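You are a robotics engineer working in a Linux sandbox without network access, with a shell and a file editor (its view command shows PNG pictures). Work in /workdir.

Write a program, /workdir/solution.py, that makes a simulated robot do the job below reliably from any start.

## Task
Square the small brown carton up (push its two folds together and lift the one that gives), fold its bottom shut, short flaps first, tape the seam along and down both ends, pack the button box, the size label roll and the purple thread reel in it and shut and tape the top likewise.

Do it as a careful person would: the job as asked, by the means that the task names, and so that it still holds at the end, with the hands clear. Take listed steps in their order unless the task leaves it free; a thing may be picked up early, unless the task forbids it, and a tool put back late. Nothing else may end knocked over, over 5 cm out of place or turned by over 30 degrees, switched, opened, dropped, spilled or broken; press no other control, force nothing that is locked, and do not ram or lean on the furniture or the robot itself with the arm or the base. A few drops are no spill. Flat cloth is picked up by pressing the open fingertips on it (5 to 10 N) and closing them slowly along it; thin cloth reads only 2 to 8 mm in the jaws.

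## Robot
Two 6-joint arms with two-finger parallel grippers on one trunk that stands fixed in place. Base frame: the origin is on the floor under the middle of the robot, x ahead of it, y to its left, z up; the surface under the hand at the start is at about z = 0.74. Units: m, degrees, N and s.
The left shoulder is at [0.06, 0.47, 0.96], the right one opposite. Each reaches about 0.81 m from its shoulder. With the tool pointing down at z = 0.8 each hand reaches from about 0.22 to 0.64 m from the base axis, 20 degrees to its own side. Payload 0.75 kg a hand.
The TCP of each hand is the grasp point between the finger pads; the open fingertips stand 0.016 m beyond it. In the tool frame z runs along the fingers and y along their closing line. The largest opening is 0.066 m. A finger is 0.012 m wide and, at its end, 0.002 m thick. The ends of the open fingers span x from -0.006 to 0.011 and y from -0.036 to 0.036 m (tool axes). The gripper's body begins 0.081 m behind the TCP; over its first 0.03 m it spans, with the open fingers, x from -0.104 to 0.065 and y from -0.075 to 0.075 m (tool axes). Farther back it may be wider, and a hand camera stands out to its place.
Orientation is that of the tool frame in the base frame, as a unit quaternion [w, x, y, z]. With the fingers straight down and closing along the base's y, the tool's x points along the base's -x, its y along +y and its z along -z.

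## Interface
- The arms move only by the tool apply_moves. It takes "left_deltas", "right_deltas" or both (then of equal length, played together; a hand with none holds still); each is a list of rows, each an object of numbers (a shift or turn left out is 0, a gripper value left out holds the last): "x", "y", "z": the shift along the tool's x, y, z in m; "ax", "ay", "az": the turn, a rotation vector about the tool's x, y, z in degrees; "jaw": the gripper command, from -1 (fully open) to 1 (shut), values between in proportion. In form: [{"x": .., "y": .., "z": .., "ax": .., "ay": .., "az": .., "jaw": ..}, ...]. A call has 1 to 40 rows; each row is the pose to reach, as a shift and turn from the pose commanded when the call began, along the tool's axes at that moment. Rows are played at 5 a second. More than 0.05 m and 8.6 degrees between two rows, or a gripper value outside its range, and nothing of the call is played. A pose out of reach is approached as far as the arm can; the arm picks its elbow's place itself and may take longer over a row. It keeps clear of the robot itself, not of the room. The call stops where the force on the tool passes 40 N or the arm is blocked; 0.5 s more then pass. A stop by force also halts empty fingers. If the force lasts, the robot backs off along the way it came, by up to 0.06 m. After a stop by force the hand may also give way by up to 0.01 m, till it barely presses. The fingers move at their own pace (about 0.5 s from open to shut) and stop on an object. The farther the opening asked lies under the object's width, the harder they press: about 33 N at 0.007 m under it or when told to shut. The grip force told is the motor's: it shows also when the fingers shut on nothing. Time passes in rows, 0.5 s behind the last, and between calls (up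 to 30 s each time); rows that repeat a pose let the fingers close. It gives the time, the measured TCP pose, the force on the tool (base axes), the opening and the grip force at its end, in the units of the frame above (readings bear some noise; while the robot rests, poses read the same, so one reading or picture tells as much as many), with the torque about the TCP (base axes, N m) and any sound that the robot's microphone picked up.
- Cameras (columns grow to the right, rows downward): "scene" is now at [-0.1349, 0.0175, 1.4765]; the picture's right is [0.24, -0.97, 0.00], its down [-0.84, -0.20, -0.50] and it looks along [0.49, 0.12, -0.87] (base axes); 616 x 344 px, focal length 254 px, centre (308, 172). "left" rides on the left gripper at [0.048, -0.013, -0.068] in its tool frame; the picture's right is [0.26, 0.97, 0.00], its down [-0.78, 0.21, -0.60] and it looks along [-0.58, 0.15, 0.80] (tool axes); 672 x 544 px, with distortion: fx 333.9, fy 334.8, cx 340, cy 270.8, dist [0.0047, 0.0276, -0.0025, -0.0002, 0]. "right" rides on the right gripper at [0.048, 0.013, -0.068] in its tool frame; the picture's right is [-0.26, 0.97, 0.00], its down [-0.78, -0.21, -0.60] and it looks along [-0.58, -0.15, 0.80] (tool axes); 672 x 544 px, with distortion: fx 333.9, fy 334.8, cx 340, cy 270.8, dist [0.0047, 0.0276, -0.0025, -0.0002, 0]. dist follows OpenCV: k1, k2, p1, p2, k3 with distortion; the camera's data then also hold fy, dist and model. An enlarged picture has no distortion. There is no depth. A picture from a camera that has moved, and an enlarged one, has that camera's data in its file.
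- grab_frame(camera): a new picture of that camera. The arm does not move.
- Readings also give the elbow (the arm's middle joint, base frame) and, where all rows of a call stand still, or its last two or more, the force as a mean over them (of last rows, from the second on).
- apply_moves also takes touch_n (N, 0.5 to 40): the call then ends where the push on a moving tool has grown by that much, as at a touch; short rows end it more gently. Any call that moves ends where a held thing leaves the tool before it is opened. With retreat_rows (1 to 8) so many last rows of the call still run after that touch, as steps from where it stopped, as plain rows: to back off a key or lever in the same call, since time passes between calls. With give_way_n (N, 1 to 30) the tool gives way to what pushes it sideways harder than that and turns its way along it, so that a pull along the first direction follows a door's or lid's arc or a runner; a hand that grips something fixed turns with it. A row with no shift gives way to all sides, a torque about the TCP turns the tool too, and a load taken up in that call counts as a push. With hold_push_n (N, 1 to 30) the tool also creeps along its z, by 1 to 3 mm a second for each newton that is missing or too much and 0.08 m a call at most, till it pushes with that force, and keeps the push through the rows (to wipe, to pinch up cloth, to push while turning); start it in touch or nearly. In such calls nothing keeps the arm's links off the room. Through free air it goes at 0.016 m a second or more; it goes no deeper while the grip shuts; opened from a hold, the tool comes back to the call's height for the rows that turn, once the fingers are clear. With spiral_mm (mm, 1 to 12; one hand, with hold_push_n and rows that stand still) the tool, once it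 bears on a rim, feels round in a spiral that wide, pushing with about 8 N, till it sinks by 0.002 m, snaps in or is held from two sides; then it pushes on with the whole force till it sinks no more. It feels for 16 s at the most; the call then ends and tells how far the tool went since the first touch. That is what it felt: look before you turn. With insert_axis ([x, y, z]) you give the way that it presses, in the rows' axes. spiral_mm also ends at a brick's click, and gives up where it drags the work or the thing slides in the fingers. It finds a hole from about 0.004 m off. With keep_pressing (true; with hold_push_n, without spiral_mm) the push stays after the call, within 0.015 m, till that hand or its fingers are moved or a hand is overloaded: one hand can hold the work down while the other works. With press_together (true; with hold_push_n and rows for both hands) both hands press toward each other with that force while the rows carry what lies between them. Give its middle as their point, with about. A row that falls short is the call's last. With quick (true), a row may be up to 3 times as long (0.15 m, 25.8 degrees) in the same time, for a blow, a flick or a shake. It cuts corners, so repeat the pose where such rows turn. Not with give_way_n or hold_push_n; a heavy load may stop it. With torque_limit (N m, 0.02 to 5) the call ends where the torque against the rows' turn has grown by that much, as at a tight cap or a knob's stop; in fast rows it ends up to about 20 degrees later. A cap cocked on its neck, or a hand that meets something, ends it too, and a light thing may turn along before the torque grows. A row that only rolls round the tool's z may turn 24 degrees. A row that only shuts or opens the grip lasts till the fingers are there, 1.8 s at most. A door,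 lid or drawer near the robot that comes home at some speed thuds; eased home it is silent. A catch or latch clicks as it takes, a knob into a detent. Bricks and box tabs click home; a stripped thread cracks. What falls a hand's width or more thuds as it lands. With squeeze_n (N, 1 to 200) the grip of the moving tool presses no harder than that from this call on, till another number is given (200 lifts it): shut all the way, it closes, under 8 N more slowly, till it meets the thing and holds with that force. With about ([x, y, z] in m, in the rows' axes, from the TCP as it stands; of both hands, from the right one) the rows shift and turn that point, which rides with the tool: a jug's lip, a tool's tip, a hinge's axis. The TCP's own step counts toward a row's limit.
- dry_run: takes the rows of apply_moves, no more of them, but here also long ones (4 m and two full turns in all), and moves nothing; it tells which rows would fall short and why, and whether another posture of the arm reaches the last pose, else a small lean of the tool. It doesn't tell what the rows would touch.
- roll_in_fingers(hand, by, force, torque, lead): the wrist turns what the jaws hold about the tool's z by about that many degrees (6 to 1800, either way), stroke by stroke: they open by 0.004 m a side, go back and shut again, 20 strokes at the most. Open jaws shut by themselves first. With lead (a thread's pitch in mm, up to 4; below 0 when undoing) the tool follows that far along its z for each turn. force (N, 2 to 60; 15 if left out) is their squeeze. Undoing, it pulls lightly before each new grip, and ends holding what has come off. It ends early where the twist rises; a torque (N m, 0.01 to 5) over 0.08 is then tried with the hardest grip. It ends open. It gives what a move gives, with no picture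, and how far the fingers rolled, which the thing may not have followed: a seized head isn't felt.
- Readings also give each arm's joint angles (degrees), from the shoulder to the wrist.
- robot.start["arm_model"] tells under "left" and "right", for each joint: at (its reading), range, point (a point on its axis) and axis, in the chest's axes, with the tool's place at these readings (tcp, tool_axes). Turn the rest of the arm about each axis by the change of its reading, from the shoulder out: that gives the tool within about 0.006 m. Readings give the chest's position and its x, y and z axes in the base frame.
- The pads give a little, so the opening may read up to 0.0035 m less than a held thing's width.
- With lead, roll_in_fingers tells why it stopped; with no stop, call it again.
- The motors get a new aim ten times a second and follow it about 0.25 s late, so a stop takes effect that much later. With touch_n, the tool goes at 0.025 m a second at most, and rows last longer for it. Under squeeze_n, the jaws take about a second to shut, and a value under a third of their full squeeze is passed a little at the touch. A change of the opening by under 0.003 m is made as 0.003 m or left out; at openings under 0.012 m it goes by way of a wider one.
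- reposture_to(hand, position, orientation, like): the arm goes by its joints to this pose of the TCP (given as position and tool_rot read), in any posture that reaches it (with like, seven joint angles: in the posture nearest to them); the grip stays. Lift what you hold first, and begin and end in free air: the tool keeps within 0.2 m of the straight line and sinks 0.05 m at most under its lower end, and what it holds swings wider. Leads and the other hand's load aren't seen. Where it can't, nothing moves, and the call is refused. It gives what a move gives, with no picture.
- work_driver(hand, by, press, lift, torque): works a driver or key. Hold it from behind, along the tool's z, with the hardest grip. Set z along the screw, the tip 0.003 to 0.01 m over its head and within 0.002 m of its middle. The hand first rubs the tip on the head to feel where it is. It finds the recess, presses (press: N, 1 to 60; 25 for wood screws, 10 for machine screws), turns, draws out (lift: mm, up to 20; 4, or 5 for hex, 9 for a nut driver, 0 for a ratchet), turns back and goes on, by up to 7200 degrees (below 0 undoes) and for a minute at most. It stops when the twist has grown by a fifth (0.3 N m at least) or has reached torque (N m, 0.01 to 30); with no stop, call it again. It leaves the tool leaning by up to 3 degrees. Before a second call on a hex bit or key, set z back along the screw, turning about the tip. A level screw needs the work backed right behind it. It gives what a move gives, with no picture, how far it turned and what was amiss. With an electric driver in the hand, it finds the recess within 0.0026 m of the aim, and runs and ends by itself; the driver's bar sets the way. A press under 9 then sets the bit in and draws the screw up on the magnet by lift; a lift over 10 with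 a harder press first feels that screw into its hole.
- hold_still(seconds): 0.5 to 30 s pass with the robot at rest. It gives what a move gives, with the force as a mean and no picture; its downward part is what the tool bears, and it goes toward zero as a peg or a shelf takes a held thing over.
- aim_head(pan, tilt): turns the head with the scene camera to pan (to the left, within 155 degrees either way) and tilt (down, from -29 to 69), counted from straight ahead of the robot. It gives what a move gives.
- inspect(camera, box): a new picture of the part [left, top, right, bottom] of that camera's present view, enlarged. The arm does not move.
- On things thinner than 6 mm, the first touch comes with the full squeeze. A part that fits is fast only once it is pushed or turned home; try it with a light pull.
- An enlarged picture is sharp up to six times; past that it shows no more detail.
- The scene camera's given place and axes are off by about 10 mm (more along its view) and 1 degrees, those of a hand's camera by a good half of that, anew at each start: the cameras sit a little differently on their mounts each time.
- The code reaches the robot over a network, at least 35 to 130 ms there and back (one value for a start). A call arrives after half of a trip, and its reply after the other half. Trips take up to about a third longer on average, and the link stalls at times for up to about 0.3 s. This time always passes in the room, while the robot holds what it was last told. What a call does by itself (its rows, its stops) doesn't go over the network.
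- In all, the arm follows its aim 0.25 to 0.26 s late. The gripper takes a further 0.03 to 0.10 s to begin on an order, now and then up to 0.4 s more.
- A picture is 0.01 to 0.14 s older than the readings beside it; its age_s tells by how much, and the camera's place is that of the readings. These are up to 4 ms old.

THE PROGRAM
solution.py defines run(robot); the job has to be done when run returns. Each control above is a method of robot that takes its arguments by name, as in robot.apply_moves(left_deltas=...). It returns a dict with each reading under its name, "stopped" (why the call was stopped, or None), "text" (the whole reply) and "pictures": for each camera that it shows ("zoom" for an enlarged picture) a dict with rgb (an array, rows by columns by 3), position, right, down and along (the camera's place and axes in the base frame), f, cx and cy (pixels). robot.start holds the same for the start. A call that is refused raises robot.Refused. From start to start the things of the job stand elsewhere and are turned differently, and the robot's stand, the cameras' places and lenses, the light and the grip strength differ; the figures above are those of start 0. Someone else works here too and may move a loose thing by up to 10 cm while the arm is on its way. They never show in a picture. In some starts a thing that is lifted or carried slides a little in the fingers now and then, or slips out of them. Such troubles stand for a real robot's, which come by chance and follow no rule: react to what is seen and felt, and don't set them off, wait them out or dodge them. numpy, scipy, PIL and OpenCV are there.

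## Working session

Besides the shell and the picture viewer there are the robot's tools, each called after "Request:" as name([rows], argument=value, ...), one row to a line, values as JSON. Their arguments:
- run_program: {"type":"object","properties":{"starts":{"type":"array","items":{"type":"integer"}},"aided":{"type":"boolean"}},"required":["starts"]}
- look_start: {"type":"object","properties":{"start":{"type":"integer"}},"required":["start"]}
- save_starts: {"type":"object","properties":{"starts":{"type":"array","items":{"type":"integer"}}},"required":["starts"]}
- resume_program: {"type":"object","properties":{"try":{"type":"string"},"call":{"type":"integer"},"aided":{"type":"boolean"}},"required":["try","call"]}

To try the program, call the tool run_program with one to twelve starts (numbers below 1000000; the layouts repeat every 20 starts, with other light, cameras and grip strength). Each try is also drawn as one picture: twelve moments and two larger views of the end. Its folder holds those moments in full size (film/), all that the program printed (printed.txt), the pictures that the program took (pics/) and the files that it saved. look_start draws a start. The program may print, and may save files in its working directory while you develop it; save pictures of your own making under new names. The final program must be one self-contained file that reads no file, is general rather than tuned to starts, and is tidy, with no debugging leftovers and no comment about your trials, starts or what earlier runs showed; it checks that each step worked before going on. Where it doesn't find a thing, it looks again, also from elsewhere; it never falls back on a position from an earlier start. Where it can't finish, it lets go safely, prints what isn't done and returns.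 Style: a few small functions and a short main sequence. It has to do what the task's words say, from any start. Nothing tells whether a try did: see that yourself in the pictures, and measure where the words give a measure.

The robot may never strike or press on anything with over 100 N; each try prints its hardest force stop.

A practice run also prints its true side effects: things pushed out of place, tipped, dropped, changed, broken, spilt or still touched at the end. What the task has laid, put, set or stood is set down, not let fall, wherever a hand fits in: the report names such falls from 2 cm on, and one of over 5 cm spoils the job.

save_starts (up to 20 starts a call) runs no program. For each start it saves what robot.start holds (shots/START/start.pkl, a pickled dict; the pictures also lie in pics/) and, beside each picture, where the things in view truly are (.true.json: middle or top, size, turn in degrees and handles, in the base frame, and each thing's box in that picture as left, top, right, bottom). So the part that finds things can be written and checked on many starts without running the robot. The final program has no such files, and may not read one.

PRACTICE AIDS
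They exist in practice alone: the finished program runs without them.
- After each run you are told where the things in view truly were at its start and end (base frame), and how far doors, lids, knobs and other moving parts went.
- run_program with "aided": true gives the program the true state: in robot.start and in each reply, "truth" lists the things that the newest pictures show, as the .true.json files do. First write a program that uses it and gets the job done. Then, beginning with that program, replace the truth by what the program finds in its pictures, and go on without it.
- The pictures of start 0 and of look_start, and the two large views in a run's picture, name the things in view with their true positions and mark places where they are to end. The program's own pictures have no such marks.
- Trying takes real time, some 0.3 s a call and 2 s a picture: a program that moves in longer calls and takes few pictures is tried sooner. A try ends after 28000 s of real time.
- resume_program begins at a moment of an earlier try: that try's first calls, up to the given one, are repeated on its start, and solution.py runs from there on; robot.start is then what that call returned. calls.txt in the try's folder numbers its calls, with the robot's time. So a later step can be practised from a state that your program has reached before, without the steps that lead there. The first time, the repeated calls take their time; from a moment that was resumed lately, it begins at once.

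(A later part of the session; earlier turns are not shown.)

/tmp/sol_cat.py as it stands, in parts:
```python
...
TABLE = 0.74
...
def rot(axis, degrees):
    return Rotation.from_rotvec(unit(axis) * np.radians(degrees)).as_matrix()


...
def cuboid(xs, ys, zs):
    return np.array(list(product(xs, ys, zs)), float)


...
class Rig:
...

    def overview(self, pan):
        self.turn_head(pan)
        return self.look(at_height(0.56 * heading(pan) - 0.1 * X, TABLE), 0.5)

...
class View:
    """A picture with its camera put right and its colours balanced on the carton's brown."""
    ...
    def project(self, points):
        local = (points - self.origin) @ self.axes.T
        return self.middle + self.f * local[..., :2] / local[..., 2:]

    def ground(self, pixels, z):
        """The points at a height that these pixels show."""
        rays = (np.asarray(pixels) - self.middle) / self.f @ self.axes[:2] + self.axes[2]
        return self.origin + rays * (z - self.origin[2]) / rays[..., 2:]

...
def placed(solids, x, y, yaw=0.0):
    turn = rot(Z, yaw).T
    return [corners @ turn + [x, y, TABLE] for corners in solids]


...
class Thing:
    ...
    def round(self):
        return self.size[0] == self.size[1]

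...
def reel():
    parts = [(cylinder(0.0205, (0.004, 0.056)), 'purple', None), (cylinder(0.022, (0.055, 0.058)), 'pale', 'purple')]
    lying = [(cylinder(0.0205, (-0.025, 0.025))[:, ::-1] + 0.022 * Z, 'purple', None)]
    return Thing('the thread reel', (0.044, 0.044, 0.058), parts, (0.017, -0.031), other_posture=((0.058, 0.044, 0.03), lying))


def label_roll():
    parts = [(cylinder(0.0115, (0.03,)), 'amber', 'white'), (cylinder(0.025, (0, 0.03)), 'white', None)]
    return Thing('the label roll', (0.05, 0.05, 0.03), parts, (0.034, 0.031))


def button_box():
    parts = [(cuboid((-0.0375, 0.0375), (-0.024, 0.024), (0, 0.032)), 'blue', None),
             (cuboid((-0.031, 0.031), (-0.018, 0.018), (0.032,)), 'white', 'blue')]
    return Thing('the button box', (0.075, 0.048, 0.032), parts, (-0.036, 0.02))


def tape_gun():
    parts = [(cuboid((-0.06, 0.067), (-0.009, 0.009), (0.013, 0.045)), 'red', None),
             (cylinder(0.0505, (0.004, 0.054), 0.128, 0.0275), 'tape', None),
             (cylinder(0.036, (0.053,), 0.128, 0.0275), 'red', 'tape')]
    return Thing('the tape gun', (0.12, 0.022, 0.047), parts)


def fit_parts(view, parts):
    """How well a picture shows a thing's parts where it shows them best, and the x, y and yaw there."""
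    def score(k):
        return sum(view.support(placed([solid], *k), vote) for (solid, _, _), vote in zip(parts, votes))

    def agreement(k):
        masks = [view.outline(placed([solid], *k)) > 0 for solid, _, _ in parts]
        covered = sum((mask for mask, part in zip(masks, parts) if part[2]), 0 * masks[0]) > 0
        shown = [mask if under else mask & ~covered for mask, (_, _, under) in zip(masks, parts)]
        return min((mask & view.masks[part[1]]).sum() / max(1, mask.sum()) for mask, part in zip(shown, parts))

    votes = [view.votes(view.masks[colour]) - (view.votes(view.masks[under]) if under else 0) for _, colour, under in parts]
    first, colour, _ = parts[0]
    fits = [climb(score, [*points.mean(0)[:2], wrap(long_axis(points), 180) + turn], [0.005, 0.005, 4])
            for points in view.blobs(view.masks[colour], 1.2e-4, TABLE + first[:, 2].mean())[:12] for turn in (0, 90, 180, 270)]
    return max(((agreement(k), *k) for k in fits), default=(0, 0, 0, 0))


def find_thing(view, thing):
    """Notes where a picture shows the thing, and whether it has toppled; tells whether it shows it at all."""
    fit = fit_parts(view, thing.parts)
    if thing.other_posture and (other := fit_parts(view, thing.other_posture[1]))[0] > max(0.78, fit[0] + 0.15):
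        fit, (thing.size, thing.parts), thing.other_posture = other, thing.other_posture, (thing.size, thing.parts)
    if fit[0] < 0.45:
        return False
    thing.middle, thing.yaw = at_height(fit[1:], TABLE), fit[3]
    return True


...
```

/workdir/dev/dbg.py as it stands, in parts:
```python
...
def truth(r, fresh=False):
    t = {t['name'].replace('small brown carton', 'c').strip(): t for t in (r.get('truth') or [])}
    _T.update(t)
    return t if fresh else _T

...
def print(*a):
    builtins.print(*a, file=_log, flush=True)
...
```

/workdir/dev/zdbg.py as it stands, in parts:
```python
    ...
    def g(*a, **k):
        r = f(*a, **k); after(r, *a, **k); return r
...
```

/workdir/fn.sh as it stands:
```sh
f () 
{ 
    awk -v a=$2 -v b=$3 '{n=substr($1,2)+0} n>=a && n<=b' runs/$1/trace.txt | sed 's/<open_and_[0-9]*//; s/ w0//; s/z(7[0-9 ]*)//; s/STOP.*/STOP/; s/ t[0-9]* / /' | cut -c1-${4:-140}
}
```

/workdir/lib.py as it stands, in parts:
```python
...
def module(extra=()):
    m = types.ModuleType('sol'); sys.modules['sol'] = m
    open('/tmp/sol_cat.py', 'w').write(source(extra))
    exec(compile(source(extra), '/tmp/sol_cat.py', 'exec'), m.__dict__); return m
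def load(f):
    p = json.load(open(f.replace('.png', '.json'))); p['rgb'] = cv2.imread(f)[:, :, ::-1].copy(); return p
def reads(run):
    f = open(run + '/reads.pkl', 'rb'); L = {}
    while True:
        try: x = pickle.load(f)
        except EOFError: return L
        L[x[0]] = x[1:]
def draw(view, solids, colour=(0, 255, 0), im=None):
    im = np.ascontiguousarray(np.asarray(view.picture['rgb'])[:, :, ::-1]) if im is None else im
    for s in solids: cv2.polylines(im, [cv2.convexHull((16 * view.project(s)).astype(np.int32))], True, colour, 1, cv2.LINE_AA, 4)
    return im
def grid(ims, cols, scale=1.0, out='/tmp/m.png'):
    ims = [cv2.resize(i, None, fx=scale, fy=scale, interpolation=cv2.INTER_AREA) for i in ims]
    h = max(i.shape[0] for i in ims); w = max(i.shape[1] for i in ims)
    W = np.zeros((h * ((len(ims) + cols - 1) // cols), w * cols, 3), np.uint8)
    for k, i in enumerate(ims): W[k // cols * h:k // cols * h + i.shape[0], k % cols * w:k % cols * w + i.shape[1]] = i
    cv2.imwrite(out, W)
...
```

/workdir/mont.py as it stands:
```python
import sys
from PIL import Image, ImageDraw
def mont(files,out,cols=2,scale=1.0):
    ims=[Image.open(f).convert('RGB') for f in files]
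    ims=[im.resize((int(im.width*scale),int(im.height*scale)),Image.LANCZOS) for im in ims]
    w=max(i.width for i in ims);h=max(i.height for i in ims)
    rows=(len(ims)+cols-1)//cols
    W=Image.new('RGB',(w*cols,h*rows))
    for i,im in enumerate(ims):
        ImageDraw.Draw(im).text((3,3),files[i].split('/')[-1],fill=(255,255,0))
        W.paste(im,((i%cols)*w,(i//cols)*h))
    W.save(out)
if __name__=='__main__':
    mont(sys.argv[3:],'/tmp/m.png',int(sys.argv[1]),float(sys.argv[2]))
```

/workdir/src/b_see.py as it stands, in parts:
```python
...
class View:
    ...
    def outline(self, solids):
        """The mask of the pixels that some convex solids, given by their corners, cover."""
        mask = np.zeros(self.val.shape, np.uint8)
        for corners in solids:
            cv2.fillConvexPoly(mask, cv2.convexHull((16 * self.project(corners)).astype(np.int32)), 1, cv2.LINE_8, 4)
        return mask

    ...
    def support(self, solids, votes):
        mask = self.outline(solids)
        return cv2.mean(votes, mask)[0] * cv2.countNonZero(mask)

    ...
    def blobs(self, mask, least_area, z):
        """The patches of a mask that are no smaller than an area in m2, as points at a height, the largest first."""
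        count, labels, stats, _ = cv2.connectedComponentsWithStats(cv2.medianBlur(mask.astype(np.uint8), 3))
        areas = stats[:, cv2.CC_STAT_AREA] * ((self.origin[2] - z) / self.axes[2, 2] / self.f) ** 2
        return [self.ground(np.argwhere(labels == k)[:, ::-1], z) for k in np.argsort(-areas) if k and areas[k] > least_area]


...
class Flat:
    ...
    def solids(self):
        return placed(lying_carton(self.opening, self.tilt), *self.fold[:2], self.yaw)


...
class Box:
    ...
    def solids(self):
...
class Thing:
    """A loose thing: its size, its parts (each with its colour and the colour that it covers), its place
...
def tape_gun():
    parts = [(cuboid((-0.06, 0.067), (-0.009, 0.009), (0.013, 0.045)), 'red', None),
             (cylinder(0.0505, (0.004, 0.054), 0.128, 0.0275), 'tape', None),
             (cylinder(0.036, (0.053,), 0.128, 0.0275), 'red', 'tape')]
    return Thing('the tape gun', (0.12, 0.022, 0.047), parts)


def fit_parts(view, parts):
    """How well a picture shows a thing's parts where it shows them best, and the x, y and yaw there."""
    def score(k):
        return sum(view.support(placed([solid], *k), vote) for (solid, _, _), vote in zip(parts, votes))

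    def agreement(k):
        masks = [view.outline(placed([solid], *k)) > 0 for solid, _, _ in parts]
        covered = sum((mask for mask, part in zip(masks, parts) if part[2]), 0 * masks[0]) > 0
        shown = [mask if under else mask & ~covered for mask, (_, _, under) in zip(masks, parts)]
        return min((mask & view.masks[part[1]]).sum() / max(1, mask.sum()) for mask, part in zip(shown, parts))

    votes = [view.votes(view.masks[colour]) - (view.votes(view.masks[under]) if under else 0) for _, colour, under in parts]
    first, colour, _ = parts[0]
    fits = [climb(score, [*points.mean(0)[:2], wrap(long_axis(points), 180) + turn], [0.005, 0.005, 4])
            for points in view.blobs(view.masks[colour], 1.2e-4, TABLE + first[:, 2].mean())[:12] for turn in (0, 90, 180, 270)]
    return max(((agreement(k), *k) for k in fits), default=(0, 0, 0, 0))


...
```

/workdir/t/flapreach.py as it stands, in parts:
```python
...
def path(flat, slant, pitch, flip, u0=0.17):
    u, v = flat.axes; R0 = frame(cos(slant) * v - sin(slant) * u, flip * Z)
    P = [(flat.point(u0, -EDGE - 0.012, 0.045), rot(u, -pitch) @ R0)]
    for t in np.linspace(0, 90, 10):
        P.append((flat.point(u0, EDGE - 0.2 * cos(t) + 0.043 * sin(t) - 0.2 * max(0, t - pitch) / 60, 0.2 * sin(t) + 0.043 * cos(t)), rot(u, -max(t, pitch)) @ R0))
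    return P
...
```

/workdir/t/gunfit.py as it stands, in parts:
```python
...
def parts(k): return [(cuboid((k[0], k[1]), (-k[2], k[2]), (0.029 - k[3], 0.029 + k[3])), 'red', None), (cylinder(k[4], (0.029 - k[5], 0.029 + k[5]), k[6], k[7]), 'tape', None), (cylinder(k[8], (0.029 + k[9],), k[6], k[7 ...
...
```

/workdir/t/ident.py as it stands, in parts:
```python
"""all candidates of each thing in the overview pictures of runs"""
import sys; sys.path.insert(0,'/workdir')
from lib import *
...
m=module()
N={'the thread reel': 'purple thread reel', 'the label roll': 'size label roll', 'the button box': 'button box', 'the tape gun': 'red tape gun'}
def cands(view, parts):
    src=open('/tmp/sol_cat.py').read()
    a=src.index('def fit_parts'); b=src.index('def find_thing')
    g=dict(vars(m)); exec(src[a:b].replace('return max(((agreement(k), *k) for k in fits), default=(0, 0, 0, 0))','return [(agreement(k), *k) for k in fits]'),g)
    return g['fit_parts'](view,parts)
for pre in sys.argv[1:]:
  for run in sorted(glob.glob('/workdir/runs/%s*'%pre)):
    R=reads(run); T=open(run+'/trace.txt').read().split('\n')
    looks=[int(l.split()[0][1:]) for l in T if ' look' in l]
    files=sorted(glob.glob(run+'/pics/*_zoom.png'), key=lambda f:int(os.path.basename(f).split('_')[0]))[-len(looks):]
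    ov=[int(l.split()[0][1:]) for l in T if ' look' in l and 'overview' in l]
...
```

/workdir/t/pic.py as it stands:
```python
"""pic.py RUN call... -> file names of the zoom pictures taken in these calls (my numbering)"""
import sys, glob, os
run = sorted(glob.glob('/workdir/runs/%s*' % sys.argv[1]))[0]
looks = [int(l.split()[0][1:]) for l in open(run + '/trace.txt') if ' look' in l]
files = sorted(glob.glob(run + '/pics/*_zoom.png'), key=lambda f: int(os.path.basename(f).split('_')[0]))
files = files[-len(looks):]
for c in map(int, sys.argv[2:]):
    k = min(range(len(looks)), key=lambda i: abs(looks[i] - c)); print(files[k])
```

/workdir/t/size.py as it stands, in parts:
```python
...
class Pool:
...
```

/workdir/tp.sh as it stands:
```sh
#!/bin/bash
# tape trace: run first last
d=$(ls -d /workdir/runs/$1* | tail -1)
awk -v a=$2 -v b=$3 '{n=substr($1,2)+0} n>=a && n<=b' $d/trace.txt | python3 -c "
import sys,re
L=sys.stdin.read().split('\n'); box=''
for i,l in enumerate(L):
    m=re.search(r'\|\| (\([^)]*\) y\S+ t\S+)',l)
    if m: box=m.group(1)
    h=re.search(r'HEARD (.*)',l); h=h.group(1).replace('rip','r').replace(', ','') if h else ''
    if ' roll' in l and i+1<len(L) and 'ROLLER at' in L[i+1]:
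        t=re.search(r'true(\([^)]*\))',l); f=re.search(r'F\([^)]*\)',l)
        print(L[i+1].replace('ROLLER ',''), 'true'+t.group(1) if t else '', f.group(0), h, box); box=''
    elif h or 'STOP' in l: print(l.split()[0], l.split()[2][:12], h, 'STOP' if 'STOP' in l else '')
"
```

View /tmp/m.png

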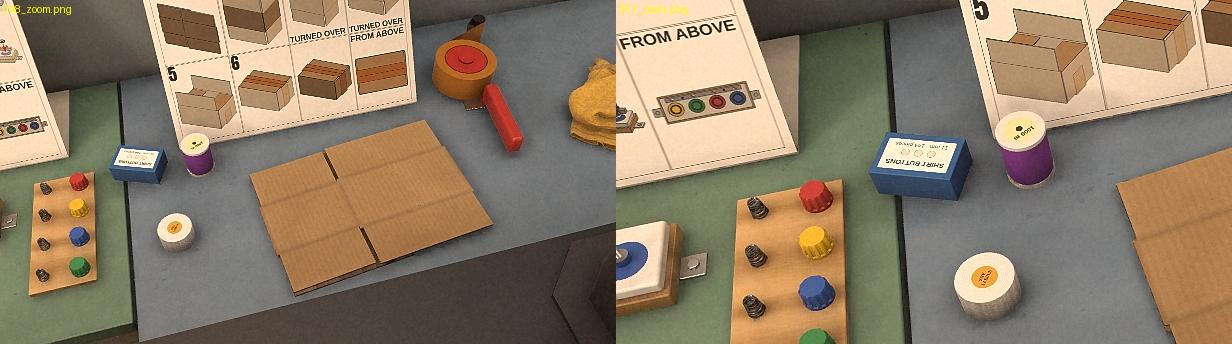

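```bash
cd /workdir && cat > t/ident2.py <<'E'
import sys; sys.path.insert(0,'/workdir')
from lib import *
import os
exec(open('/workdir/t/ident.py').read().split('for pre in')[0])
run=sorted(glob.glob('/workdir/runs/%s*'%sys.argv[1]))[0]; R=reads(run); T=open(run+'/trace.txt').read().split('\n')
looks=[int(l.split()[0][1:]) for l in T if ' look' in l]
files=sorted(glob.glob(run+'/pics/*_zoom.png'), key=lambda f:int(os.path.basename(f).split('_')[0]))[-len(looks):]
ims=[]
for n in map(int,sys.argv[2:]):
    r=R[n]; view=m.View(load(files[looks.index(n)]), r[3], r[4]); th=m.button_box()
    C=sorted(cands(view,th.parts))[::-1][:6]; print(n,[tuple(np.round(c,2)) for c in C])
    im=draw(view,m.placed([s for s,_,_ in th.parts],*C[0][1:])); ims.append(im)
    mk=np.zeros_like(im); mk[view.masks['white']]=255; mk[view.masks['blue']]=(255,0,0); ims.append(mk)
grid(ims,2)
E
python3 t/ident2.py 094_start28 44
```

```text
44 [(np.float64(0.62), np.float64(0.48), np.float64(0.41), np.float64(136.78)), (np.float64(0.62), np.float64(0.48), np.float64(0.41), np.float64(-43.22)), (np.float64(0.62), np.float64(0.49), np.float64(0.4), np.float64(303.53)), (np.float64(0.62), np.float64(0.49), np.float64(0.4), np.float64(123.53)), (np.float64(0.55), np.float64(0.52), np.float64(0.12), np.float64(247.8)), (np.float64(0.55), np.float64(0.52), np.float64(0.12), np.float64(67.8))]
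```

View /tmp/m.png

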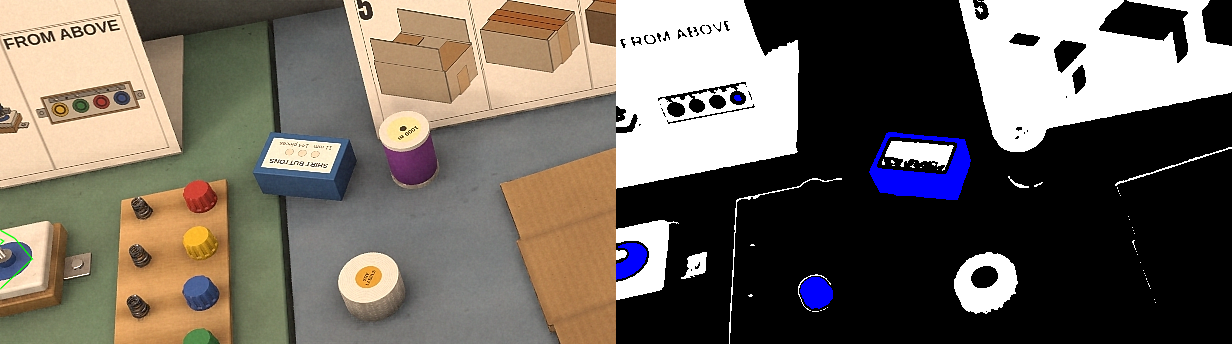

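```bash
cd /workdir && python3 - <<'E'
p='src/b_see.py'; s=open(p).read()
s=s.replace('''    def ground(self, pixels, z):''','''    def holds(self, points):
        """Whether all the points lie within the picture."""
        return bool((np.abs(self.project(points) / self.val.shape[::-1] - 0.5) < 0.5).all())

    def ground(self, pixels, z):''')
s=s.replace('''    return max(((agreement(k), *k) for k in fits), default=(0, 0, 0, 0))''','''    return max(((agreement(k), *k) for k in fits if view.holds(placed([first], *k)[0])), default=(0, 0, 0, 0))''')
open(p,'w').write(s)
E
cat > t/ident3.py <<'E'
"""true and false scores of each thing in all locate pictures"""
import sys; sys.path.insert(0,'/workdir')
from lib import *
import os
from multiprocessing import Pool
m=module()
N={'the thread reel': 'purple thread reel', 'the label roll': 'size label roll', 'the button box': 'button box', 'the tape gun': 'red tape gun'}
src=open('/tmp/sol_cat.py').read(); a=src.index('def fit_parts'); b=src.index('def find_thing')
body=src[a:b]; k=body.index('    return max(((agreement'); g=dict(vars(m))
exec(body[:k]+'    return [(agreement(k), *k) for k in fits if view.holds(placed([first], *k)[0])]\n',g); cands=g['fit_parts']
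def job(run):
    R=reads(run); T=open(run+'/trace.txt').read().split('\n')
    looks=[(int(l.split()[0][1:]),l.split()[2]) for l in T if ' look' in l]
    files=sorted(glob.glob(run+'/pics/*_zoom.png'), key=lambda f:int(os.path.basename(f).split('_')[0]))[-len(looks):]
    L=[(n,f) for (n,w),f in zip(looks,files) if n>30 and ('locate' in w or 'overview' in w)][:7]
    out=[]
    for n,f in L:
        if n>100: continue
        r=R[n]; view=m.View(load(f), r[3], r[4]); truth=R[n][1]
        for th in (m.tape_gun(), m.button_box(), m.reel(), m.label_roll()):
            t=truth.get(N[th.name])
            if not t: continue
            c=np.array(t['handles'][0] if 'handles' in t else t['centre'])
            C=cands(view, th.parts)
            inside=view.holds(c+m.cuboid((-.07,.07),(-.07,.07),(0,)))
            good=max([k[0] for k in C if np.hypot(*(np.array(k[1:3])-c[:2]))<0.03],default=0) if inside else None
            bad=max([k for k in C if np.hypot(*(np.array(k[1:3])-c[:2]))>0.06],default=(0,0,0))
            out.append((th.name,good,bad,os.path.basename(run),n))
    return out
runs=[r for pre in sys.argv[1:] for r in sorted(glob.glob('/workdir/runs/%s*'%pre)) if os.path.exists(r+'/trace.txt')]
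with Pool(4) as p: O=sum(p.map(job,runs),[])
for name in N:
    G=sorted((round(o[1],2),o[3][:3]+o[3][9:],o[4]) for o in O if o[0]==name and o[1] is not None); B=sorted(((round(o[2][0],2),int(o[2][1]*1000),int(o[2][2]*1000),o[3][:3]+o[3][9:],o[4]) for o in O if o[0]==name),reverse=True)
    f=lambda L:' '.join('/'.join(map(str,x)) for x in L)
    print(name,len(G),'median',G[len(G)//2][0],'low',f(G[:4]),'\n   false',f(B[:4]))
E
nproc; time python3 t/ident3.py 094 092 091 087
```

```text
2
the thread reel 89 median 0.9 low 0.09/09113/73 0.81/08742/46 0.81/09273/41 0.82/09113/41 
   false 0/0/0/09493/94 0/0/0/09493/71 0/0/0/09493/46 0/0/0/09493/45
the label roll 101 median 0.74 low 0.57/09422/42 0.59/09231/42 0.62/08742/46 0.62/09232/41 
   false 0.48/688/335/09437/47 0.48/686/488/09467/46 0.46/684/427/0919/45 0.45/686/334/09437/46
the button box 69 median 0.79 low 0.55/09428/44 0.56/09428/41 0.57/09234/43 0.6/09234/41 
   false 0.18/488/274/09113/41 0.17/551/274/09112/41 0.16/550/274/09232/41 0.16/546/273/09452/41
the tape gun 48 median 0.91 low 0.86/08742/46 0.87/09238/42 0.88/09110/41 0.88/0916/42 
   false 0.17/551/-567/09112/41 0.16/618/-488/09428/41 0.16/609/-353/09239/42 0.16/553/-569/09232/41
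real	0m46.922s
user	1m31.882s
sys	0m0.375s
```

```bash
cd /workdir && python3 - <<'E'
p='src/b_see.py'; s=open(p).read()
old=s[s.index('def fit_parts'):s.index('def find_thing')]
new='''def stands_out(view, solids):
    """Whether something lies wholly in the picture and is no print, with white paper all round it."""
    inside = view.outline(solids)
    return view.holds(solids[0]) and view.white[cv2.dilate(inside, np.ones((13, 13))) > inside].mean() < 0.65


'''+old.replace("for k in fits if view.holds(placed([first], *k)[0])), default=(0, 0, 0, 0))","for k in fits if stands_out(view, placed(solids, *k))), default=(0, 0, 0, 0))")
new=new.replace('''        return sum(view.support(placed([solid], *k), vote) for (solid, _, _), vote in zip(parts, votes))''','''        return sum(view.support([solid], vote) for solid, vote in zip(placed(solids, *k), votes))''')
new=new.replace('''        masks = [view.outline(placed([solid], *k)) > 0 for solid, _, _ in parts]''','''        masks = [view.outline([solid]) > 0 for solid in placed(solids, *k)]''')
new=new.replace('''    first, colour, _ = parts[0]
''','''    solids = [solid for solid, _, _ in parts]
''')
new=new.replace("view.blobs(view.masks[colour], 1.2e-4, TABLE + first[:, 2].mean())","view.blobs(view.masks[parts[0][1]], 1.2e-4, TABLE + solids[0][:, 2].mean())")
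open(p,'w').write(s.replace(old,new))
E
sed -i "s/return \[(agreement(k), \*k) for k in fits if view.holds(placed(\[first\], \*k)\[0\])\]/return [(agreement(k), *k, ring(view, placed(solids, *k))) for k in fits if view.holds(placed(solids, *k)[0])]/" t/ident3.py
python3 - <<'E'
p='/workdir/t/ident3.py'; s=open(p).read()
s=s.replace("g=dict(vars(m))\n","g=dict(vars(m))\ndef ring(view,solids):\n    i=view.outline(solids); return view.white[cv2.dilate(i,np.ones((13,13)))>i].mean()\ng['ring']=ring\n")
s=s.replace("out.append((th.name,good,bad,os.path.basename(run),n))","out.append((th.name,good,bad,os.path.basename(run),n,max([k[4] for k in C if np.hypot(*(np.array(k[1:3])-c[:2]))<0.015 and k[0]>0.45],default=0),min([k[4] for k in C if np.hypot(*(np.array(k[1:3])-c[:2]))>0.06 and k[0]>0.28],default=1)))")
s+="    print('   ring true max',np.round(sorted(o[5] for o in O if o[0]==name)[-4:],2),'false min',np.round(sorted(o[6] for o in O if o[0]==name)[:4],2))\n"
open(p,'w').write(s)
E
python3 t/ident3.py 094 092 091 087
```

```text
the thread reel 89 median 0.9 low 0.09/09113/73 0.81/08742/46 0.81/09273/41 0.82/09113/41 
   false 0/0/0/09493/94 0/0/0/09493/71 0/0/0/09493/46 0/0/0/09493/45
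   ring true max [0.39 0.39 0.39 0.4 ] false min [1 1 1 1]
the label roll 101 median 0.74 low 0.57/09422/42 0.59/09231/42 0.62/08742/46 0.62/09232/41 
   false 0.48/688/335/09437/47 0.48/686/488/09467/46 0.46/684/427/0919/45 0.45/686/334/09437/46
   ring true max [0.14 0.16 0.18 0.29] false min [0.11 0.15 0.15 0.26]
the button box 69 median 0.79 low 0.55/09428/44 0.56/09428/41 0.57/09234/43 0.6/09234/41 
   false 0.18/488/274/09113/41 0.17/551/274/09112/41 0.16/550/274/09232/41 0.16/546/273/09452/41
   ring true max [0.12 0.12 0.19 0.21] false min [1 1 1 1]
the tape gun 48 median 0.91 low 0.86/08742/46 0.87/09238/42 0.88/09110/41 0.88/0916/42 
   false 0.17/551/-567/09112/41 0.16/618/-488/09428/41 0.16/609/-353/09239/42 0.16/553/-569/09232/41
   ring true max [0.05 0.05 0.06 0.06] false min [1 1 1 1]
```

```bash
cd /workdir && sed -i 's/th=m.button_box()/th=getattr(m,os.environ.get("TH","button_box"))()/' t/ident2.py && cat > t/ident2.py <<'E'
import sys; sys.path.insert(0,'/workdir')
from lib import *
import os
exec(open('/workdir/t/ident3.py').read().split('def job')[0])
ims=[]
for a in sys.argv[2:]:
    pre,n=a.split(':'); n=int(n)
    run=sorted(glob.glob('/workdir/runs/%s*'%pre))[0]; R=reads(run); T=open(run+'/trace.txt').read().split('\n')
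    looks=[int(l.split()[0][1:]) for l in T if ' look' in l]
    files=sorted(glob.glob(run+'/pics/*_zoom.png'), key=lambda f:int(os.path.basename(f).split('_')[0]))[-len(looks):]
    r=R[n]; view=m.View(load(files[looks.index(n)]), r[3], r[4]); th=getattr(m,sys.argv[1])()
    C=sorted(cands(view,th.parts))[::-1][:8]; print(n,np.round(C[::4],2).tolist())
    im=None
    for c in C: im=draw(view,m.placed([s for s,_,_ in th.parts],*c[1:4]),im=im)
    ims.append(im)
    mk=np.zeros_like(im)
    for (_,col,_),c in zip(th.parts,((0,128,255),(255,255,255),(0,0,255))): mk[view.masks[col]]=c
    ims.append(mk)
grid(ims,2)
E
python3 t/ident2.py label_roll 094_start37:47 094_start22:42
```

```text
47 [[0.75, 0.54, 0.07, 229.56, 0.14], [0.48, 0.69, 0.34, 308.8, 0.89]]
42 [[0.57, 0.44, 0.09, 342.2, 0.0], [0.0, 0.43, -0.58, 234.79, 0.0]]
```

View /tmp/m.png

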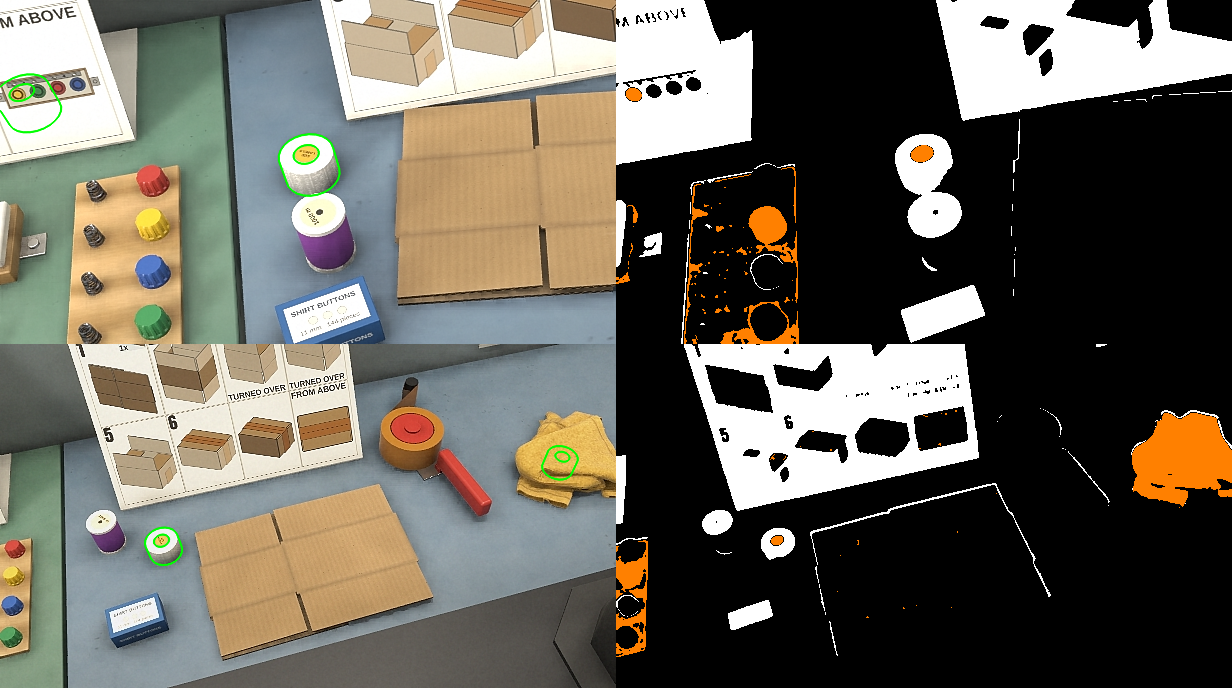

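```bash
cd /workdir && sed -i "s/if view.holds(placed(solids, \*k)\[0\])\]/if stands_out(view, placed(solids, *k))]/" t/ident3.py && python3 t/ident3.py 094 092 091 087 089 082 | grep -v ring
```

```text
the thread reel 113 median 0.9 low 0.09/08913/75 0.09/09113/73 0.81/08742/46 0.81/08913/41 
   false 0/0/0/09493/94 0/0/0/09493/71 0/0/0/09493/46 0/0/0/09493/45
the label roll 129 median 0.75 low 0.57/09422/42 0.59/09231/42 0.62/08742/46 0.62/09232/41 
   false 0.34/474/332/08744/31 0.32/474/335/09424/45 0.3/472/334/08744/33 0.29/474/336/09424/46
the button box 87 median 0.8 low 0.55/09428/44 0.56/09428/41 0.57/09234/43 0.6/09234/41 
   false 0.19/492/276/08913/41 0.18/551/288/08912/41 0.18/488/274/09113/41 0.17/551/274/09112/41
the tape gun 58 median 0.91 low 0.86/08742/46 0.87/09238/42 0.88/0891/41 0.88/09110/41 
   false 0.17/551/-567/09112/41 0.16/618/-488/09428/41 0.16/609/-353/09239/42 0.16/559/-306/0897/42
```

```bash
cd /workdir && . ./fn.sh; ./tp.sh 094_start93 610 655 | cut -c1-150; python3 mont.py 2 1 $(python3 t/pic.py 094_start93 672 757) $(python3 t/pic.py 094_start37 290 392); f 094_start93 668 675
```

```text
#617 at(124 -4 -68) cmd(130 -55) true(118 -5 -70) F(0 -2 1)  (316 -229 790) y148 t90
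#621 at(110 4 -55) cmd(88 -55) true(110 4 -60) F(16 -1 -5) r (316 -230 790) y148 t90
#622 at(109 3 -52) cmd(87 -49) true(111 3 -58) F(6 -3 -10) r 
#623 at(108 2 -47) cmd(86 -45) true(111 2 -53) F(7 -3 -12)  
#624 at(107 3 -32) cmd(85 -30) true(112 3 -39) F(6 -3 -11) snapr 
#625 at(106 3 -11) cmd(84 -8) true(109 3 -17) F(6 -2 -10) r 
#626 at(75 1 28) cmd(72 29) true(71 0 24) F(12 3 -3) r 
#627 at(76 10 13) cmd(72 -2) true(67 2 13) F(6 2 11) r 
#628 at(1 -1 13) cmd(-5 -3) true(-10 -7 13) F(9 2 5) rr 
#629 let_up1382<t r 
#631 at(-12 3 15) cmd(-20 -3) true(-21 -7 13) F(6 4 5)  
#638 at(-99 7 11) cmd(-115 5) true(-102 -11 11) F(0 -9 -4) rr 
#640 at(-127 13 10) cmd(-132 8) true(-124 -12 12) F(3 -9 -4)  
#641 at(-132 13 -15) cmd(-137 -18) true(-131 -13 -15) F(-1 0 0)  
#642 at(-91 15 -16) cmd(-78 -17) true(-115 -16 -27) F(-6 12 -5)  (325 -234 790) y148 t90
#643 at(-79 15 -17) cmd(-67 -18) true(-114 -16 -27) F(-6 12 -5)  (335 -240 790) y148 t90
#644 at(-66 15 -19) cmd(-53 -21) true(-116 -16 -30) F(-5 12 -5)  (346 -247 790) y149 t90
#645 at(-67 16 -25) cmd(-50 -28) true(-116 -16 -37) F(-7 3 2)  
#646 at(-66 16 -35) cmd(-49 -37) true(-115 -18 -46) F(-8 4 2)  
#647 at(-66 17 -46) cmd(-49 -48) true(-114 -16 -56) F(-7 4 3)  
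#648 at(-146 2 62) cmd(-150 60) true(-194 -11 56) F(-1 2 -8) snap 
#668 look396<see_box856
#669 look396<tape_show1452
#670 look396<see_box856
#671 travel350<carry1124 |L (317 -63 920) e(-3 4 -12) F(-5 9 3) w66 |R (439 -301 925) e(-3 -1 -7) F(-8 0 2) w66
#672 go1122<carry1125 |L (316 -62 782) e(-3 5 -9) F(-2 7 6) w66 |R (437 -299 787) e(-4 2 -5) F(-6 0 5) w66
#673 settle338<carry1126 |L (318 -65 786) e(-1 3 -6) F(2 1 -4) w66 |R (440 -300 789) e(-2 1 -3) F(4 1 -5) w66
#674 settle338<carry1126 |L (320 -68 790) e(1 0 -2) F(0 2 -6) w66 |R (441 -302 790) e(-1 -1 -1) F(0 1 -6) w66
#675 settle338<carry1126 |L (320 -68 792) e(0 -1 1) F(4 -8 -9) w66 |R (442 -301 792) e(0 -1 0) F(0 0 -6) w66
```

View /tmp/m.png

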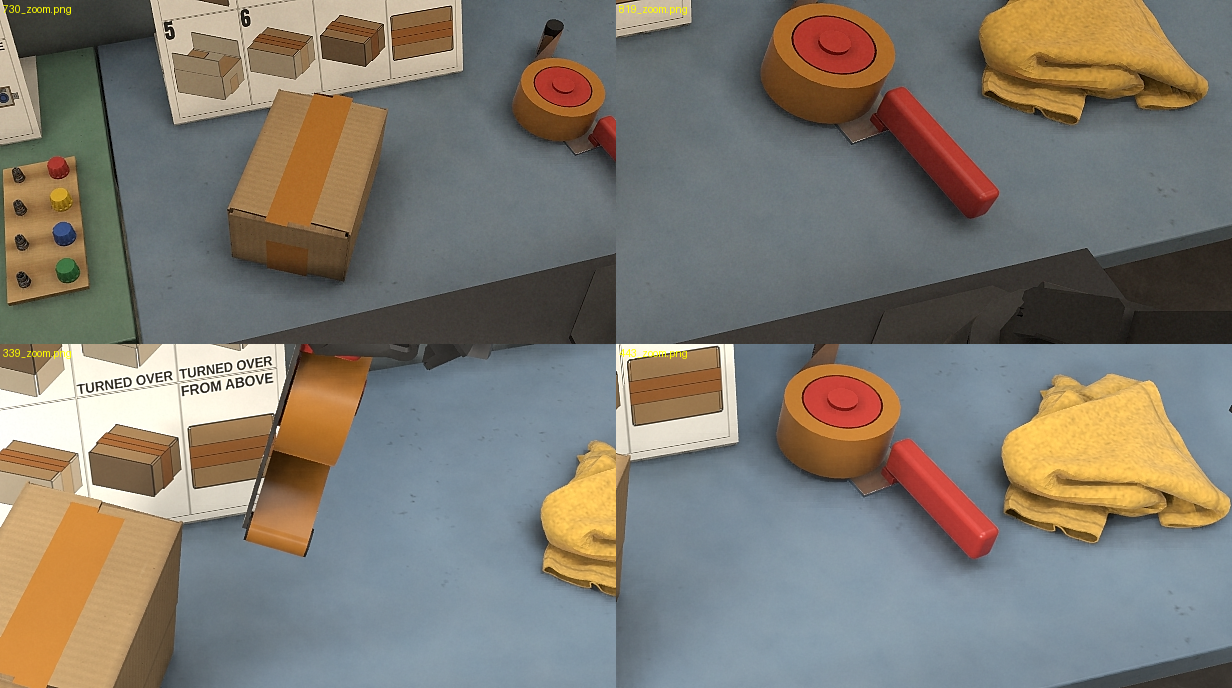

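```bash
cd /workdir && cat > t/across.py <<'E'
import sys,glob,re,os,numpy as np
rows=[]
for pre in sys.argv[1:]:
  for d in sorted(glob.glob('/workdir/runs/%s*'%pre)):
    L=open(d+'/trace.txt').read().split('\n'); P=None
    def flush():
        if P and 'near' in P: rows.append((os.path.basename(d),P))
    for i,l in enumerate(L):
        m=re.search(r'roll\d+<(tape_\w{3})\w* .*est\(([^)]*)\) true\(([^)]*)\)',l)
        if not m: continue
        e,t=(np.array(g.split(),int) for g in m.groups()[1:]); k=m.group(1)
        if k=='tape_far' and e[2]<-50 and e[0]>115: flush(); P={'n':l.split()[0]}
        if P is None: continue
        rip='rip' in l
        if k=='tape_far' and -60<e[2]<-20: P['far']=t[1]
        if k=='tape_top':
            if e[0]>50: P['top0']=t[1]
            elif e[0]>-50: P.setdefault('top1',t[1])
            else: P['top2']=t[1]; P['h']=t[2]
        if k=='tape_nea' and e[0]>-118:
            P.setdefault('near',t[1]); P.setdefault('z',t[2]); P.setdefault('x',t[0]); P['last']=t[1]; P['zl']=t[2]; P['rips']=P.get('rips','')+('r' if rip else '.'); P['push']=e[0]-P.setdefault('e0',e[0])
    flush()
for n,P in rows: print(n[:3]+n[9:],P['n'],' '.join('%s%d'%(k,P.get(k,99)) for k in ('far','top0','top1','top2','near','last','z','zl','push')),P['rips'])
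for k in ('far','top0','top1','top2','near','last','z','zl'):
    v=np.array([P[k] for _,P in rows if k in P]); print(k,'%.1f+-%.1f'%(v.mean(),v.std()),v.min(),v.max(),end=' | ')
E
python3 t/across.py 094
```

```text
09422 #314 far-2 top0-5 top1-5 top2-13 near-10 last-8 z-34 zl-66 push6 .r....
09422 #635 far2 top0-5 top1-6 top2-15 near-8 last-8 z-33 zl-62 push5 .r..rr
09423 #241 far4 top03 top14 top22 near5 last5 z-23 zl-54 push5 r...r.
09423 #536 far6 top03 top15 top2-2 near3 last3 z-23 zl-58 push8 r..r.r
09424 #246 far3 top03 top15 top2-7 near-4 last-6 z-23 zl-55 push7 r..r..
09424 #538 far2 top0-2 top1-4 top2-13 near-9 last-7 z-25 zl-55 push2 r...rr
09428 #241 far9 top09 top18 top27 near-12 last2 z-10 zl-61 push7 ...r.rr..
09428 #726 far2 top04 top1-2 top2-9 near4 last1 z-29 zl-57 push-1 r...rr
09437 #345 far6 top09 top15 top24 near0 last1 z-36 zl-62 push0 r.r...
09437 #684 far1 top01 top1-6 top2-6 near-9 last-9 z-35 zl-64 push0 r..rrr
09440 #246 far2 top07 top16 top22 near1 last0 z-26 zl-59 push5 r..r..
09440 #563 far-4 top0-6 top1-6 top2-9 near-1 last-1 z-34 zl-59 push1 r..rrr
09441 #251 far6 top05 top14 top2-2 near-2 last1 z-22 zl-54 push4 r...r.
09441 #602 far4 top05 top16 top22 near3 last2 z-25 zl-55 push4 r...rr
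09451 #236 far-3 top0-5 top1-4 top2-8 near-4 last-4 z-21 zl-55 push5 r...r.
09451 #570 far4 top06 top13 top25 near7 last11 z-22 zl-56 push7 r...rr
09452 #266 far1 top05 top15 top2-2 near6 last4 z-22 zl-56 push6 r...r.
09452 #622 far3 top07 top14 top23 near5 last9 z-24 zl-60 push7 r..rrr
09465 #281 far7 top010 top14 top2-1 near-9 last-8 z-30 zl-62 push0 r.....
09467 #263 far5 top04 top18 top22 near8 last8 z-23 zl-57 push4 r..r..
09467 #628 far4 top00 top14 top20 near4 last9 z-22 zl-53 push6 r...rr
09493 #332 far1 top03 top1-1 top2-10 near-8 last-8 z-33 zl-61 push-1 r..r..
09493 #617 far3 top02 top1-7 top2-11 near-16 last-16 z-27 zl-56 push0 ......
09493 #705 far10 top010 top16 top22 near-3 last-3 z-23 zl-56 push4 r...rr
far 3.2+-3.3 -4 10 | top0 3.0+-4.7 -6 10 | top1 1.5+-5.0 -7 8 | top2 -3.3+-6.3 -15 7 | near -2.0+-6.7 -16 8 | last -0.9+-6.7 -16 11 | z -26.0+-5.9 -36 -10 | zl -58.0+-3.4 -66 -53 | 
```

```bash
cd /workdir && . ./fn.sh; ./tp.sh 094_start37 262 292 | cut -c1-150; f 094_start22 243 252 150; f 094_start22 268 272 220; f 094_start22 286 290 220; f 094_start24 300 306 200
```

```text
#266 at(127 -7 -79) cmd(130 -55) true(123 -7 -80) F(17 5 -4)  (440 -59 854) y147 t90
#270 at(111 3 -57) cmd(88 -55) true(110 2 -60) F(19 2 -3)  
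#271 at(109 1 -53) cmd(88 -49) true(110 0 -57) F(6 -3 -10)  
#272 at(107 0 -50) cmd(86 -45) true(112 0 -54) F(6 -2 -11)  
#273 at(107 1 -33) cmd(84 -30) true(111 1 -38) F(5 -3 -10) r 
#274 at(106 2 -13) cmd(84 -8) true(113 1 -19) F(-1 -5 -10) r 
#275 at(76 5 27) cmd(72 29) true(77 3 23) F(17 7 2)  (440 -59 854) y147 t90
#276 at(73 7 17) cmd(72 -2) true(70 2 14) F(12 4 8) snapr (440 -59 854) y147 t90
#277 at(-1 2 16) cmd(-5 1) true(-5 -1 14) F(11 4 5) rrr 
#280 at(-13 3 17) cmd(-20 1) true(-15 -4 15) F(7 6 7) r (442 -56 854) y147 t90
#289 at(-110 7 8) cmd(-115 5) true(-111 -4 6) F(-5 -10 -9) rr (441 -56 854) y147 t90
#243 look396<has_moved832
#244 take_gun1308<tape1466 |R (478 -393 749) e(-1 -2 -1) F(-6 -2 6) w66
#245 grip255<take260 |R (480 -391 750) e(0 0 -1) F(-5 1 3) w23
#246 take_gun1313<tape1466 |R (475 -393 817) e(-5 -2 -8) F(8 0 -10) w22
#247 travel350<take_gun1314 |R (505 -388 872) e(-23 -10 -175) F(0 0 -1) STOP
#248 grip255<withdraw368 |R (505 -387 872) e(0 1 0) F(2 1 -3) w66
#249 park355<withdraw370 |R (501 -385 1014) e(-3 3 1) F(0 1 -5) w66
#250 travel350<park356 |R (392 -477 1045) e(-4 1 1) F(1 2 -4) w66
#251 travel350<park356 |R (266 -539 1059) e(-4 1 -1) F(1 2 -5) w66
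#252 park360<withdraw370
#268 settle338<take_gun1307 |R (478 -388 795) e(1 1 -1) F(-2 1 -6) w66
#269 look396<has_moved832
#270 take_gun1308<tape1466 |R (478 -391 752) e(1 -2 1) F(-5 -1 5) w66
#271 grip255<take260 |R (478 -390 752) e(1 -1 1) F(-6 -1 4) w22
#272 take_gun1313<tape1466 |R (474 -390 820) e(-3 -1 -5) F(9 2 -10) w22
#286 grip255<put_gun_b1325 |R (495 -391 756) e(10 -1 6) F(1 -1 1) w66
#287 put_gun_b1326<tape1467 |R (491 -391 830) e(6 -1 4) F(6 -1 -4) w66
#288 park355<put_gun_b1327 |R (491 -391 830) e(6 -1 4) F(8 0 -5) w66
#289 travel350<park356 |R (516 -376 1025) e(-3 1 -7) F(0 0 -4) w66
#290 travel350<park356 |R (363 -443 1058) e(-5 1 -2) F(0 3 -5) w66
#300 travel350<carry1124 |L (290 11 968) e(0 2 -8) F(-4 9 0) w66 |R (380 -230 970) e(-2 -2 -6) F(-8 -2 0) w66
#301 go1122<carry1125 |L (288 11 830) e(-2 3 -6) F(2 -2 4) w66 |R (379 -230 833) e(-3 -1 -3) F(2 0 3) w66
#302 settle338<carry1126 |L (289 11 833) e(-1 2 -3) F(-1 2 -6) w66 |R (381 -229 835) e(-1 -1 -1) F(-1 -1 -6) w66
#303 settle338<carry1126 |L (290 8 836) e(0 0 0) F(0 1 -6) w66
#304 go1122<carry1127 |L (310 -34 833) e(3 9 -3) F(2 -1 1) w66 |R (386 -207 834) e(22 -30 -2) F(-2 -1 -1) w66 || (384 -71 854) y147 t90 z(806 902) babof=90 fbof=90 lbof=90 lw=87 rbof=90 STOP
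#305 go1122<carry1128 |L (395 -37 938) e(2 12 -10) F(-14 22 -2) w66 |R (455 -217 947) e(19 -28 -1) F(-5 -12 -1) w66 || (465 -83 958) y142 t88 z(908 1008) babof=90 fbof=90 lbof=90 lw=87 rbof=90
#306 go1122<carry1128 |L (435 -35 926) e(19 17 -8) F(-10 17 2) w66 |R (435 -203 971) e(11 -15 5) F(-8 -9 6) w66 || (412 -77 996) y89 t129 z(920 1072) babof=90 fbof=90 lbof=90 lw=87 rbof=90
```

```bash
cd /workdir && python3 - <<'E'
p='src/b_see.py'; s=open(p).read()
old='''    return Thing('the tape gun', (0.12, 0.022, 0.047), parts)'''
new='''    on_edge = [((solid - [-0.06, -0.011, 0.029]) @ (rot(Y, -6) @ rot(X, 90)).T - 0.06 * X, *colours) for solid, *colours in parts[:2]]
    return Thing('the tape gun', (0.12, 0.022, 0.047), parts, other_posture=((0.12, 0.036, 0.11), on_edge))'''
assert old in s
open(p,'w').write(s.replace(old,new))
E
cat > t/edge.py <<'E'
import sys; sys.path.insert(0,'/workdir')
from lib import *
import os
m=module(); ims=[]
for a in sys.argv[1:]:
    pre,n=a.split(':'); n=int(n)
    run=sorted(glob.glob('/workdir/runs/%s*'%pre))[0]; R=reads(run); T=open(run+'/trace.txt').read().split('\n')
    looks=[int(l.split()[0][1:]) for l in T if ' look' in l]
    files=sorted(glob.glob(run+'/pics/*_zoom.png'), key=lambda f:int(os.path.basename(f).split('_')[0]))[-len(looks):]
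    n=min(k for k in looks if k>=n); r=R[n]; view=m.View(load(files[looks.index(n)]), r[3], r[4]); th=m.tape_gun()
    a,b=m.fit_parts(view,th.parts),m.fit_parts(view,th.other_posture[1]); t=r[1]['red tape gun']
    print(n,np.round(a,3),np.round(b,3),t['handles'],t['centre'],t['yaw'],t['tilt'])
    ims.append(draw(view,m.placed([s for s,_,_ in th.other_posture[1]],*b[1:])))
grid(ims,2)
E
grep -n " look" runs/087_start45/trace.txt | tail -5 | cut -c1-60; python3 t/edge.py 094_start24:578 094_start24:581 087_start45:822 094_start24:43
```

```text
881:#813 t2082 look389<has_moved813
893:#825 t2115 look389<locate800
896:#828 t2116 look389<overview381
899:#831 t2118 look389<overview381
902:#834 t2120 look389<overview381
578 [0 0 0 0] [0 0 0 0] [[0.58, -0.491, 0.772]] [0.499, -0.444, 0.789] 150.0 90
581 [  0.      0.777   0.171 385.411] [  0.416   0.581  -0.48  149.823] [[0.58, -0.491, 0.772]] [0.499, -0.444, 0.789] 150.0 90
825 [0 0 0 0] [0 0 0 0] [[0.681, -0.634, 0.772]] [0.624, -0.56, 0.789] 128.0 90
43 [ 0.929  0.361 -0.499 -8.412] [  0.668   0.467  -0.516 356.088] [[0.349, -0.502, 0.769]] [0.444, -0.5, 0.769] -9.0 0
```

View /tmp/m.png

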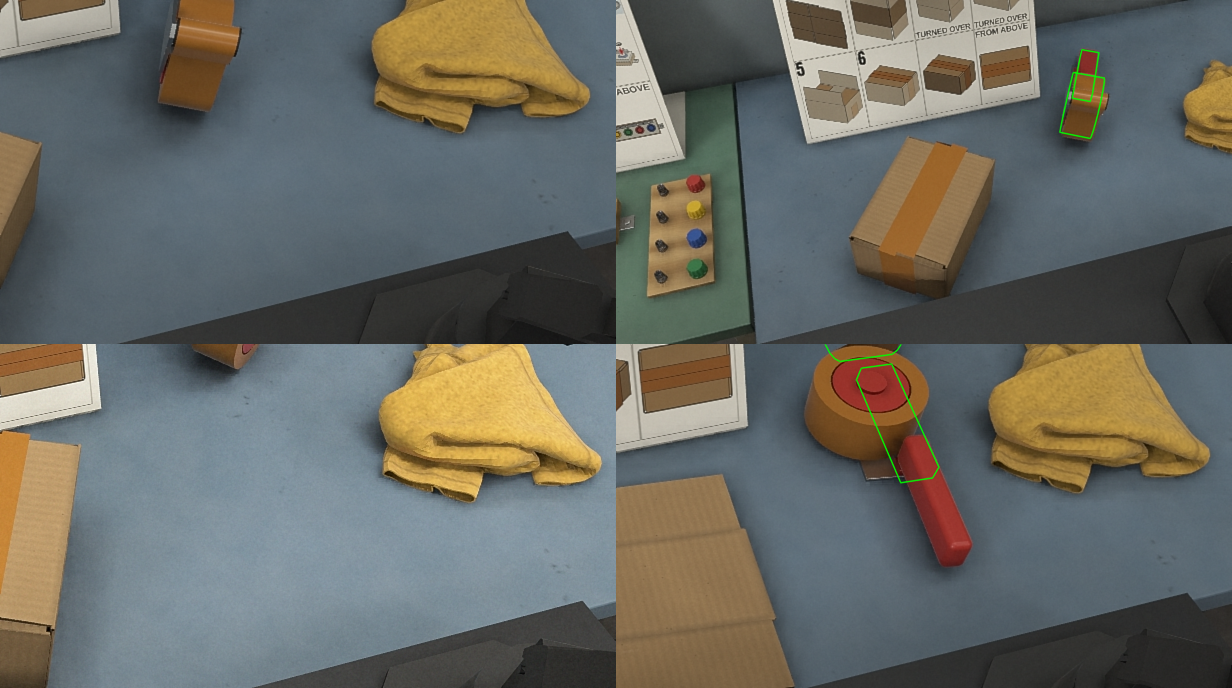

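```bash
cd /workdir && python3 - <<'E'
p='src/b_see.py'; s=open(p).read()
old=s[s.index("    on_edge = [((solid"):s.index("def stands_out")]
new='''    handle, tape_roll = ((solid - [-0.06, 0.011, 0.029]) @ (rot(Y, -21) @ rot(X, -90)).T - 0.06 * X for solid, _, _ in parts[:2])
    on_edge = (0.12, 0.036, 0.15), [(handle, 'red', None), (tape_roll, 'tape', 'red')]
    return Thing('the tape gun', (0.12, 0.022, 0.047), parts, other_posture=on_edge)


'''
open(p,'w').write(s.replace(old,new))
E
python3 t/edge.py 094_start24:581 094_start24:584 087_start45:828 087_start45:831 094_start24:43  094_start22:253
```

```text
581 [  0.      0.777   0.171 385.411] [  0.7     0.585  -0.48  153.323] [[0.58, -0.491, 0.772]] [0.499, -0.444, 0.789] 150.0 90
584 [  0.      0.611  -0.495 149.316] [  0.742   0.586  -0.48  152.316] [[0.58, -0.491, 0.772]] [0.499, -0.444, 0.789] 150.0 90
828 [  0.      0.617  -0.575 -35.173] [  0.215   0.623  -0.578 120.577] [[0.681, -0.634, 0.772]] [0.624, -0.56, 0.789] 128.0 90
831 [0 0 0 0] [  0.243   0.625  -0.573 122.275] [[0.681, -0.634, 0.772]] [0.624, -0.56, 0.789] 128.0 90
43 [ 0.929  0.361 -0.499 -8.412] [ 0.626  0.355 -0.492  7.588] [[0.349, -0.502, 0.769]] [0.444, -0.5, 0.769] -9.0 0
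253 [ 0.809  0.432 -0.46  31.327] [ 0.519  0.431 -0.45  50.327] [[0.427, -0.465, 0.769]] [0.499, -0.403, 0.769] 30.0 0
```

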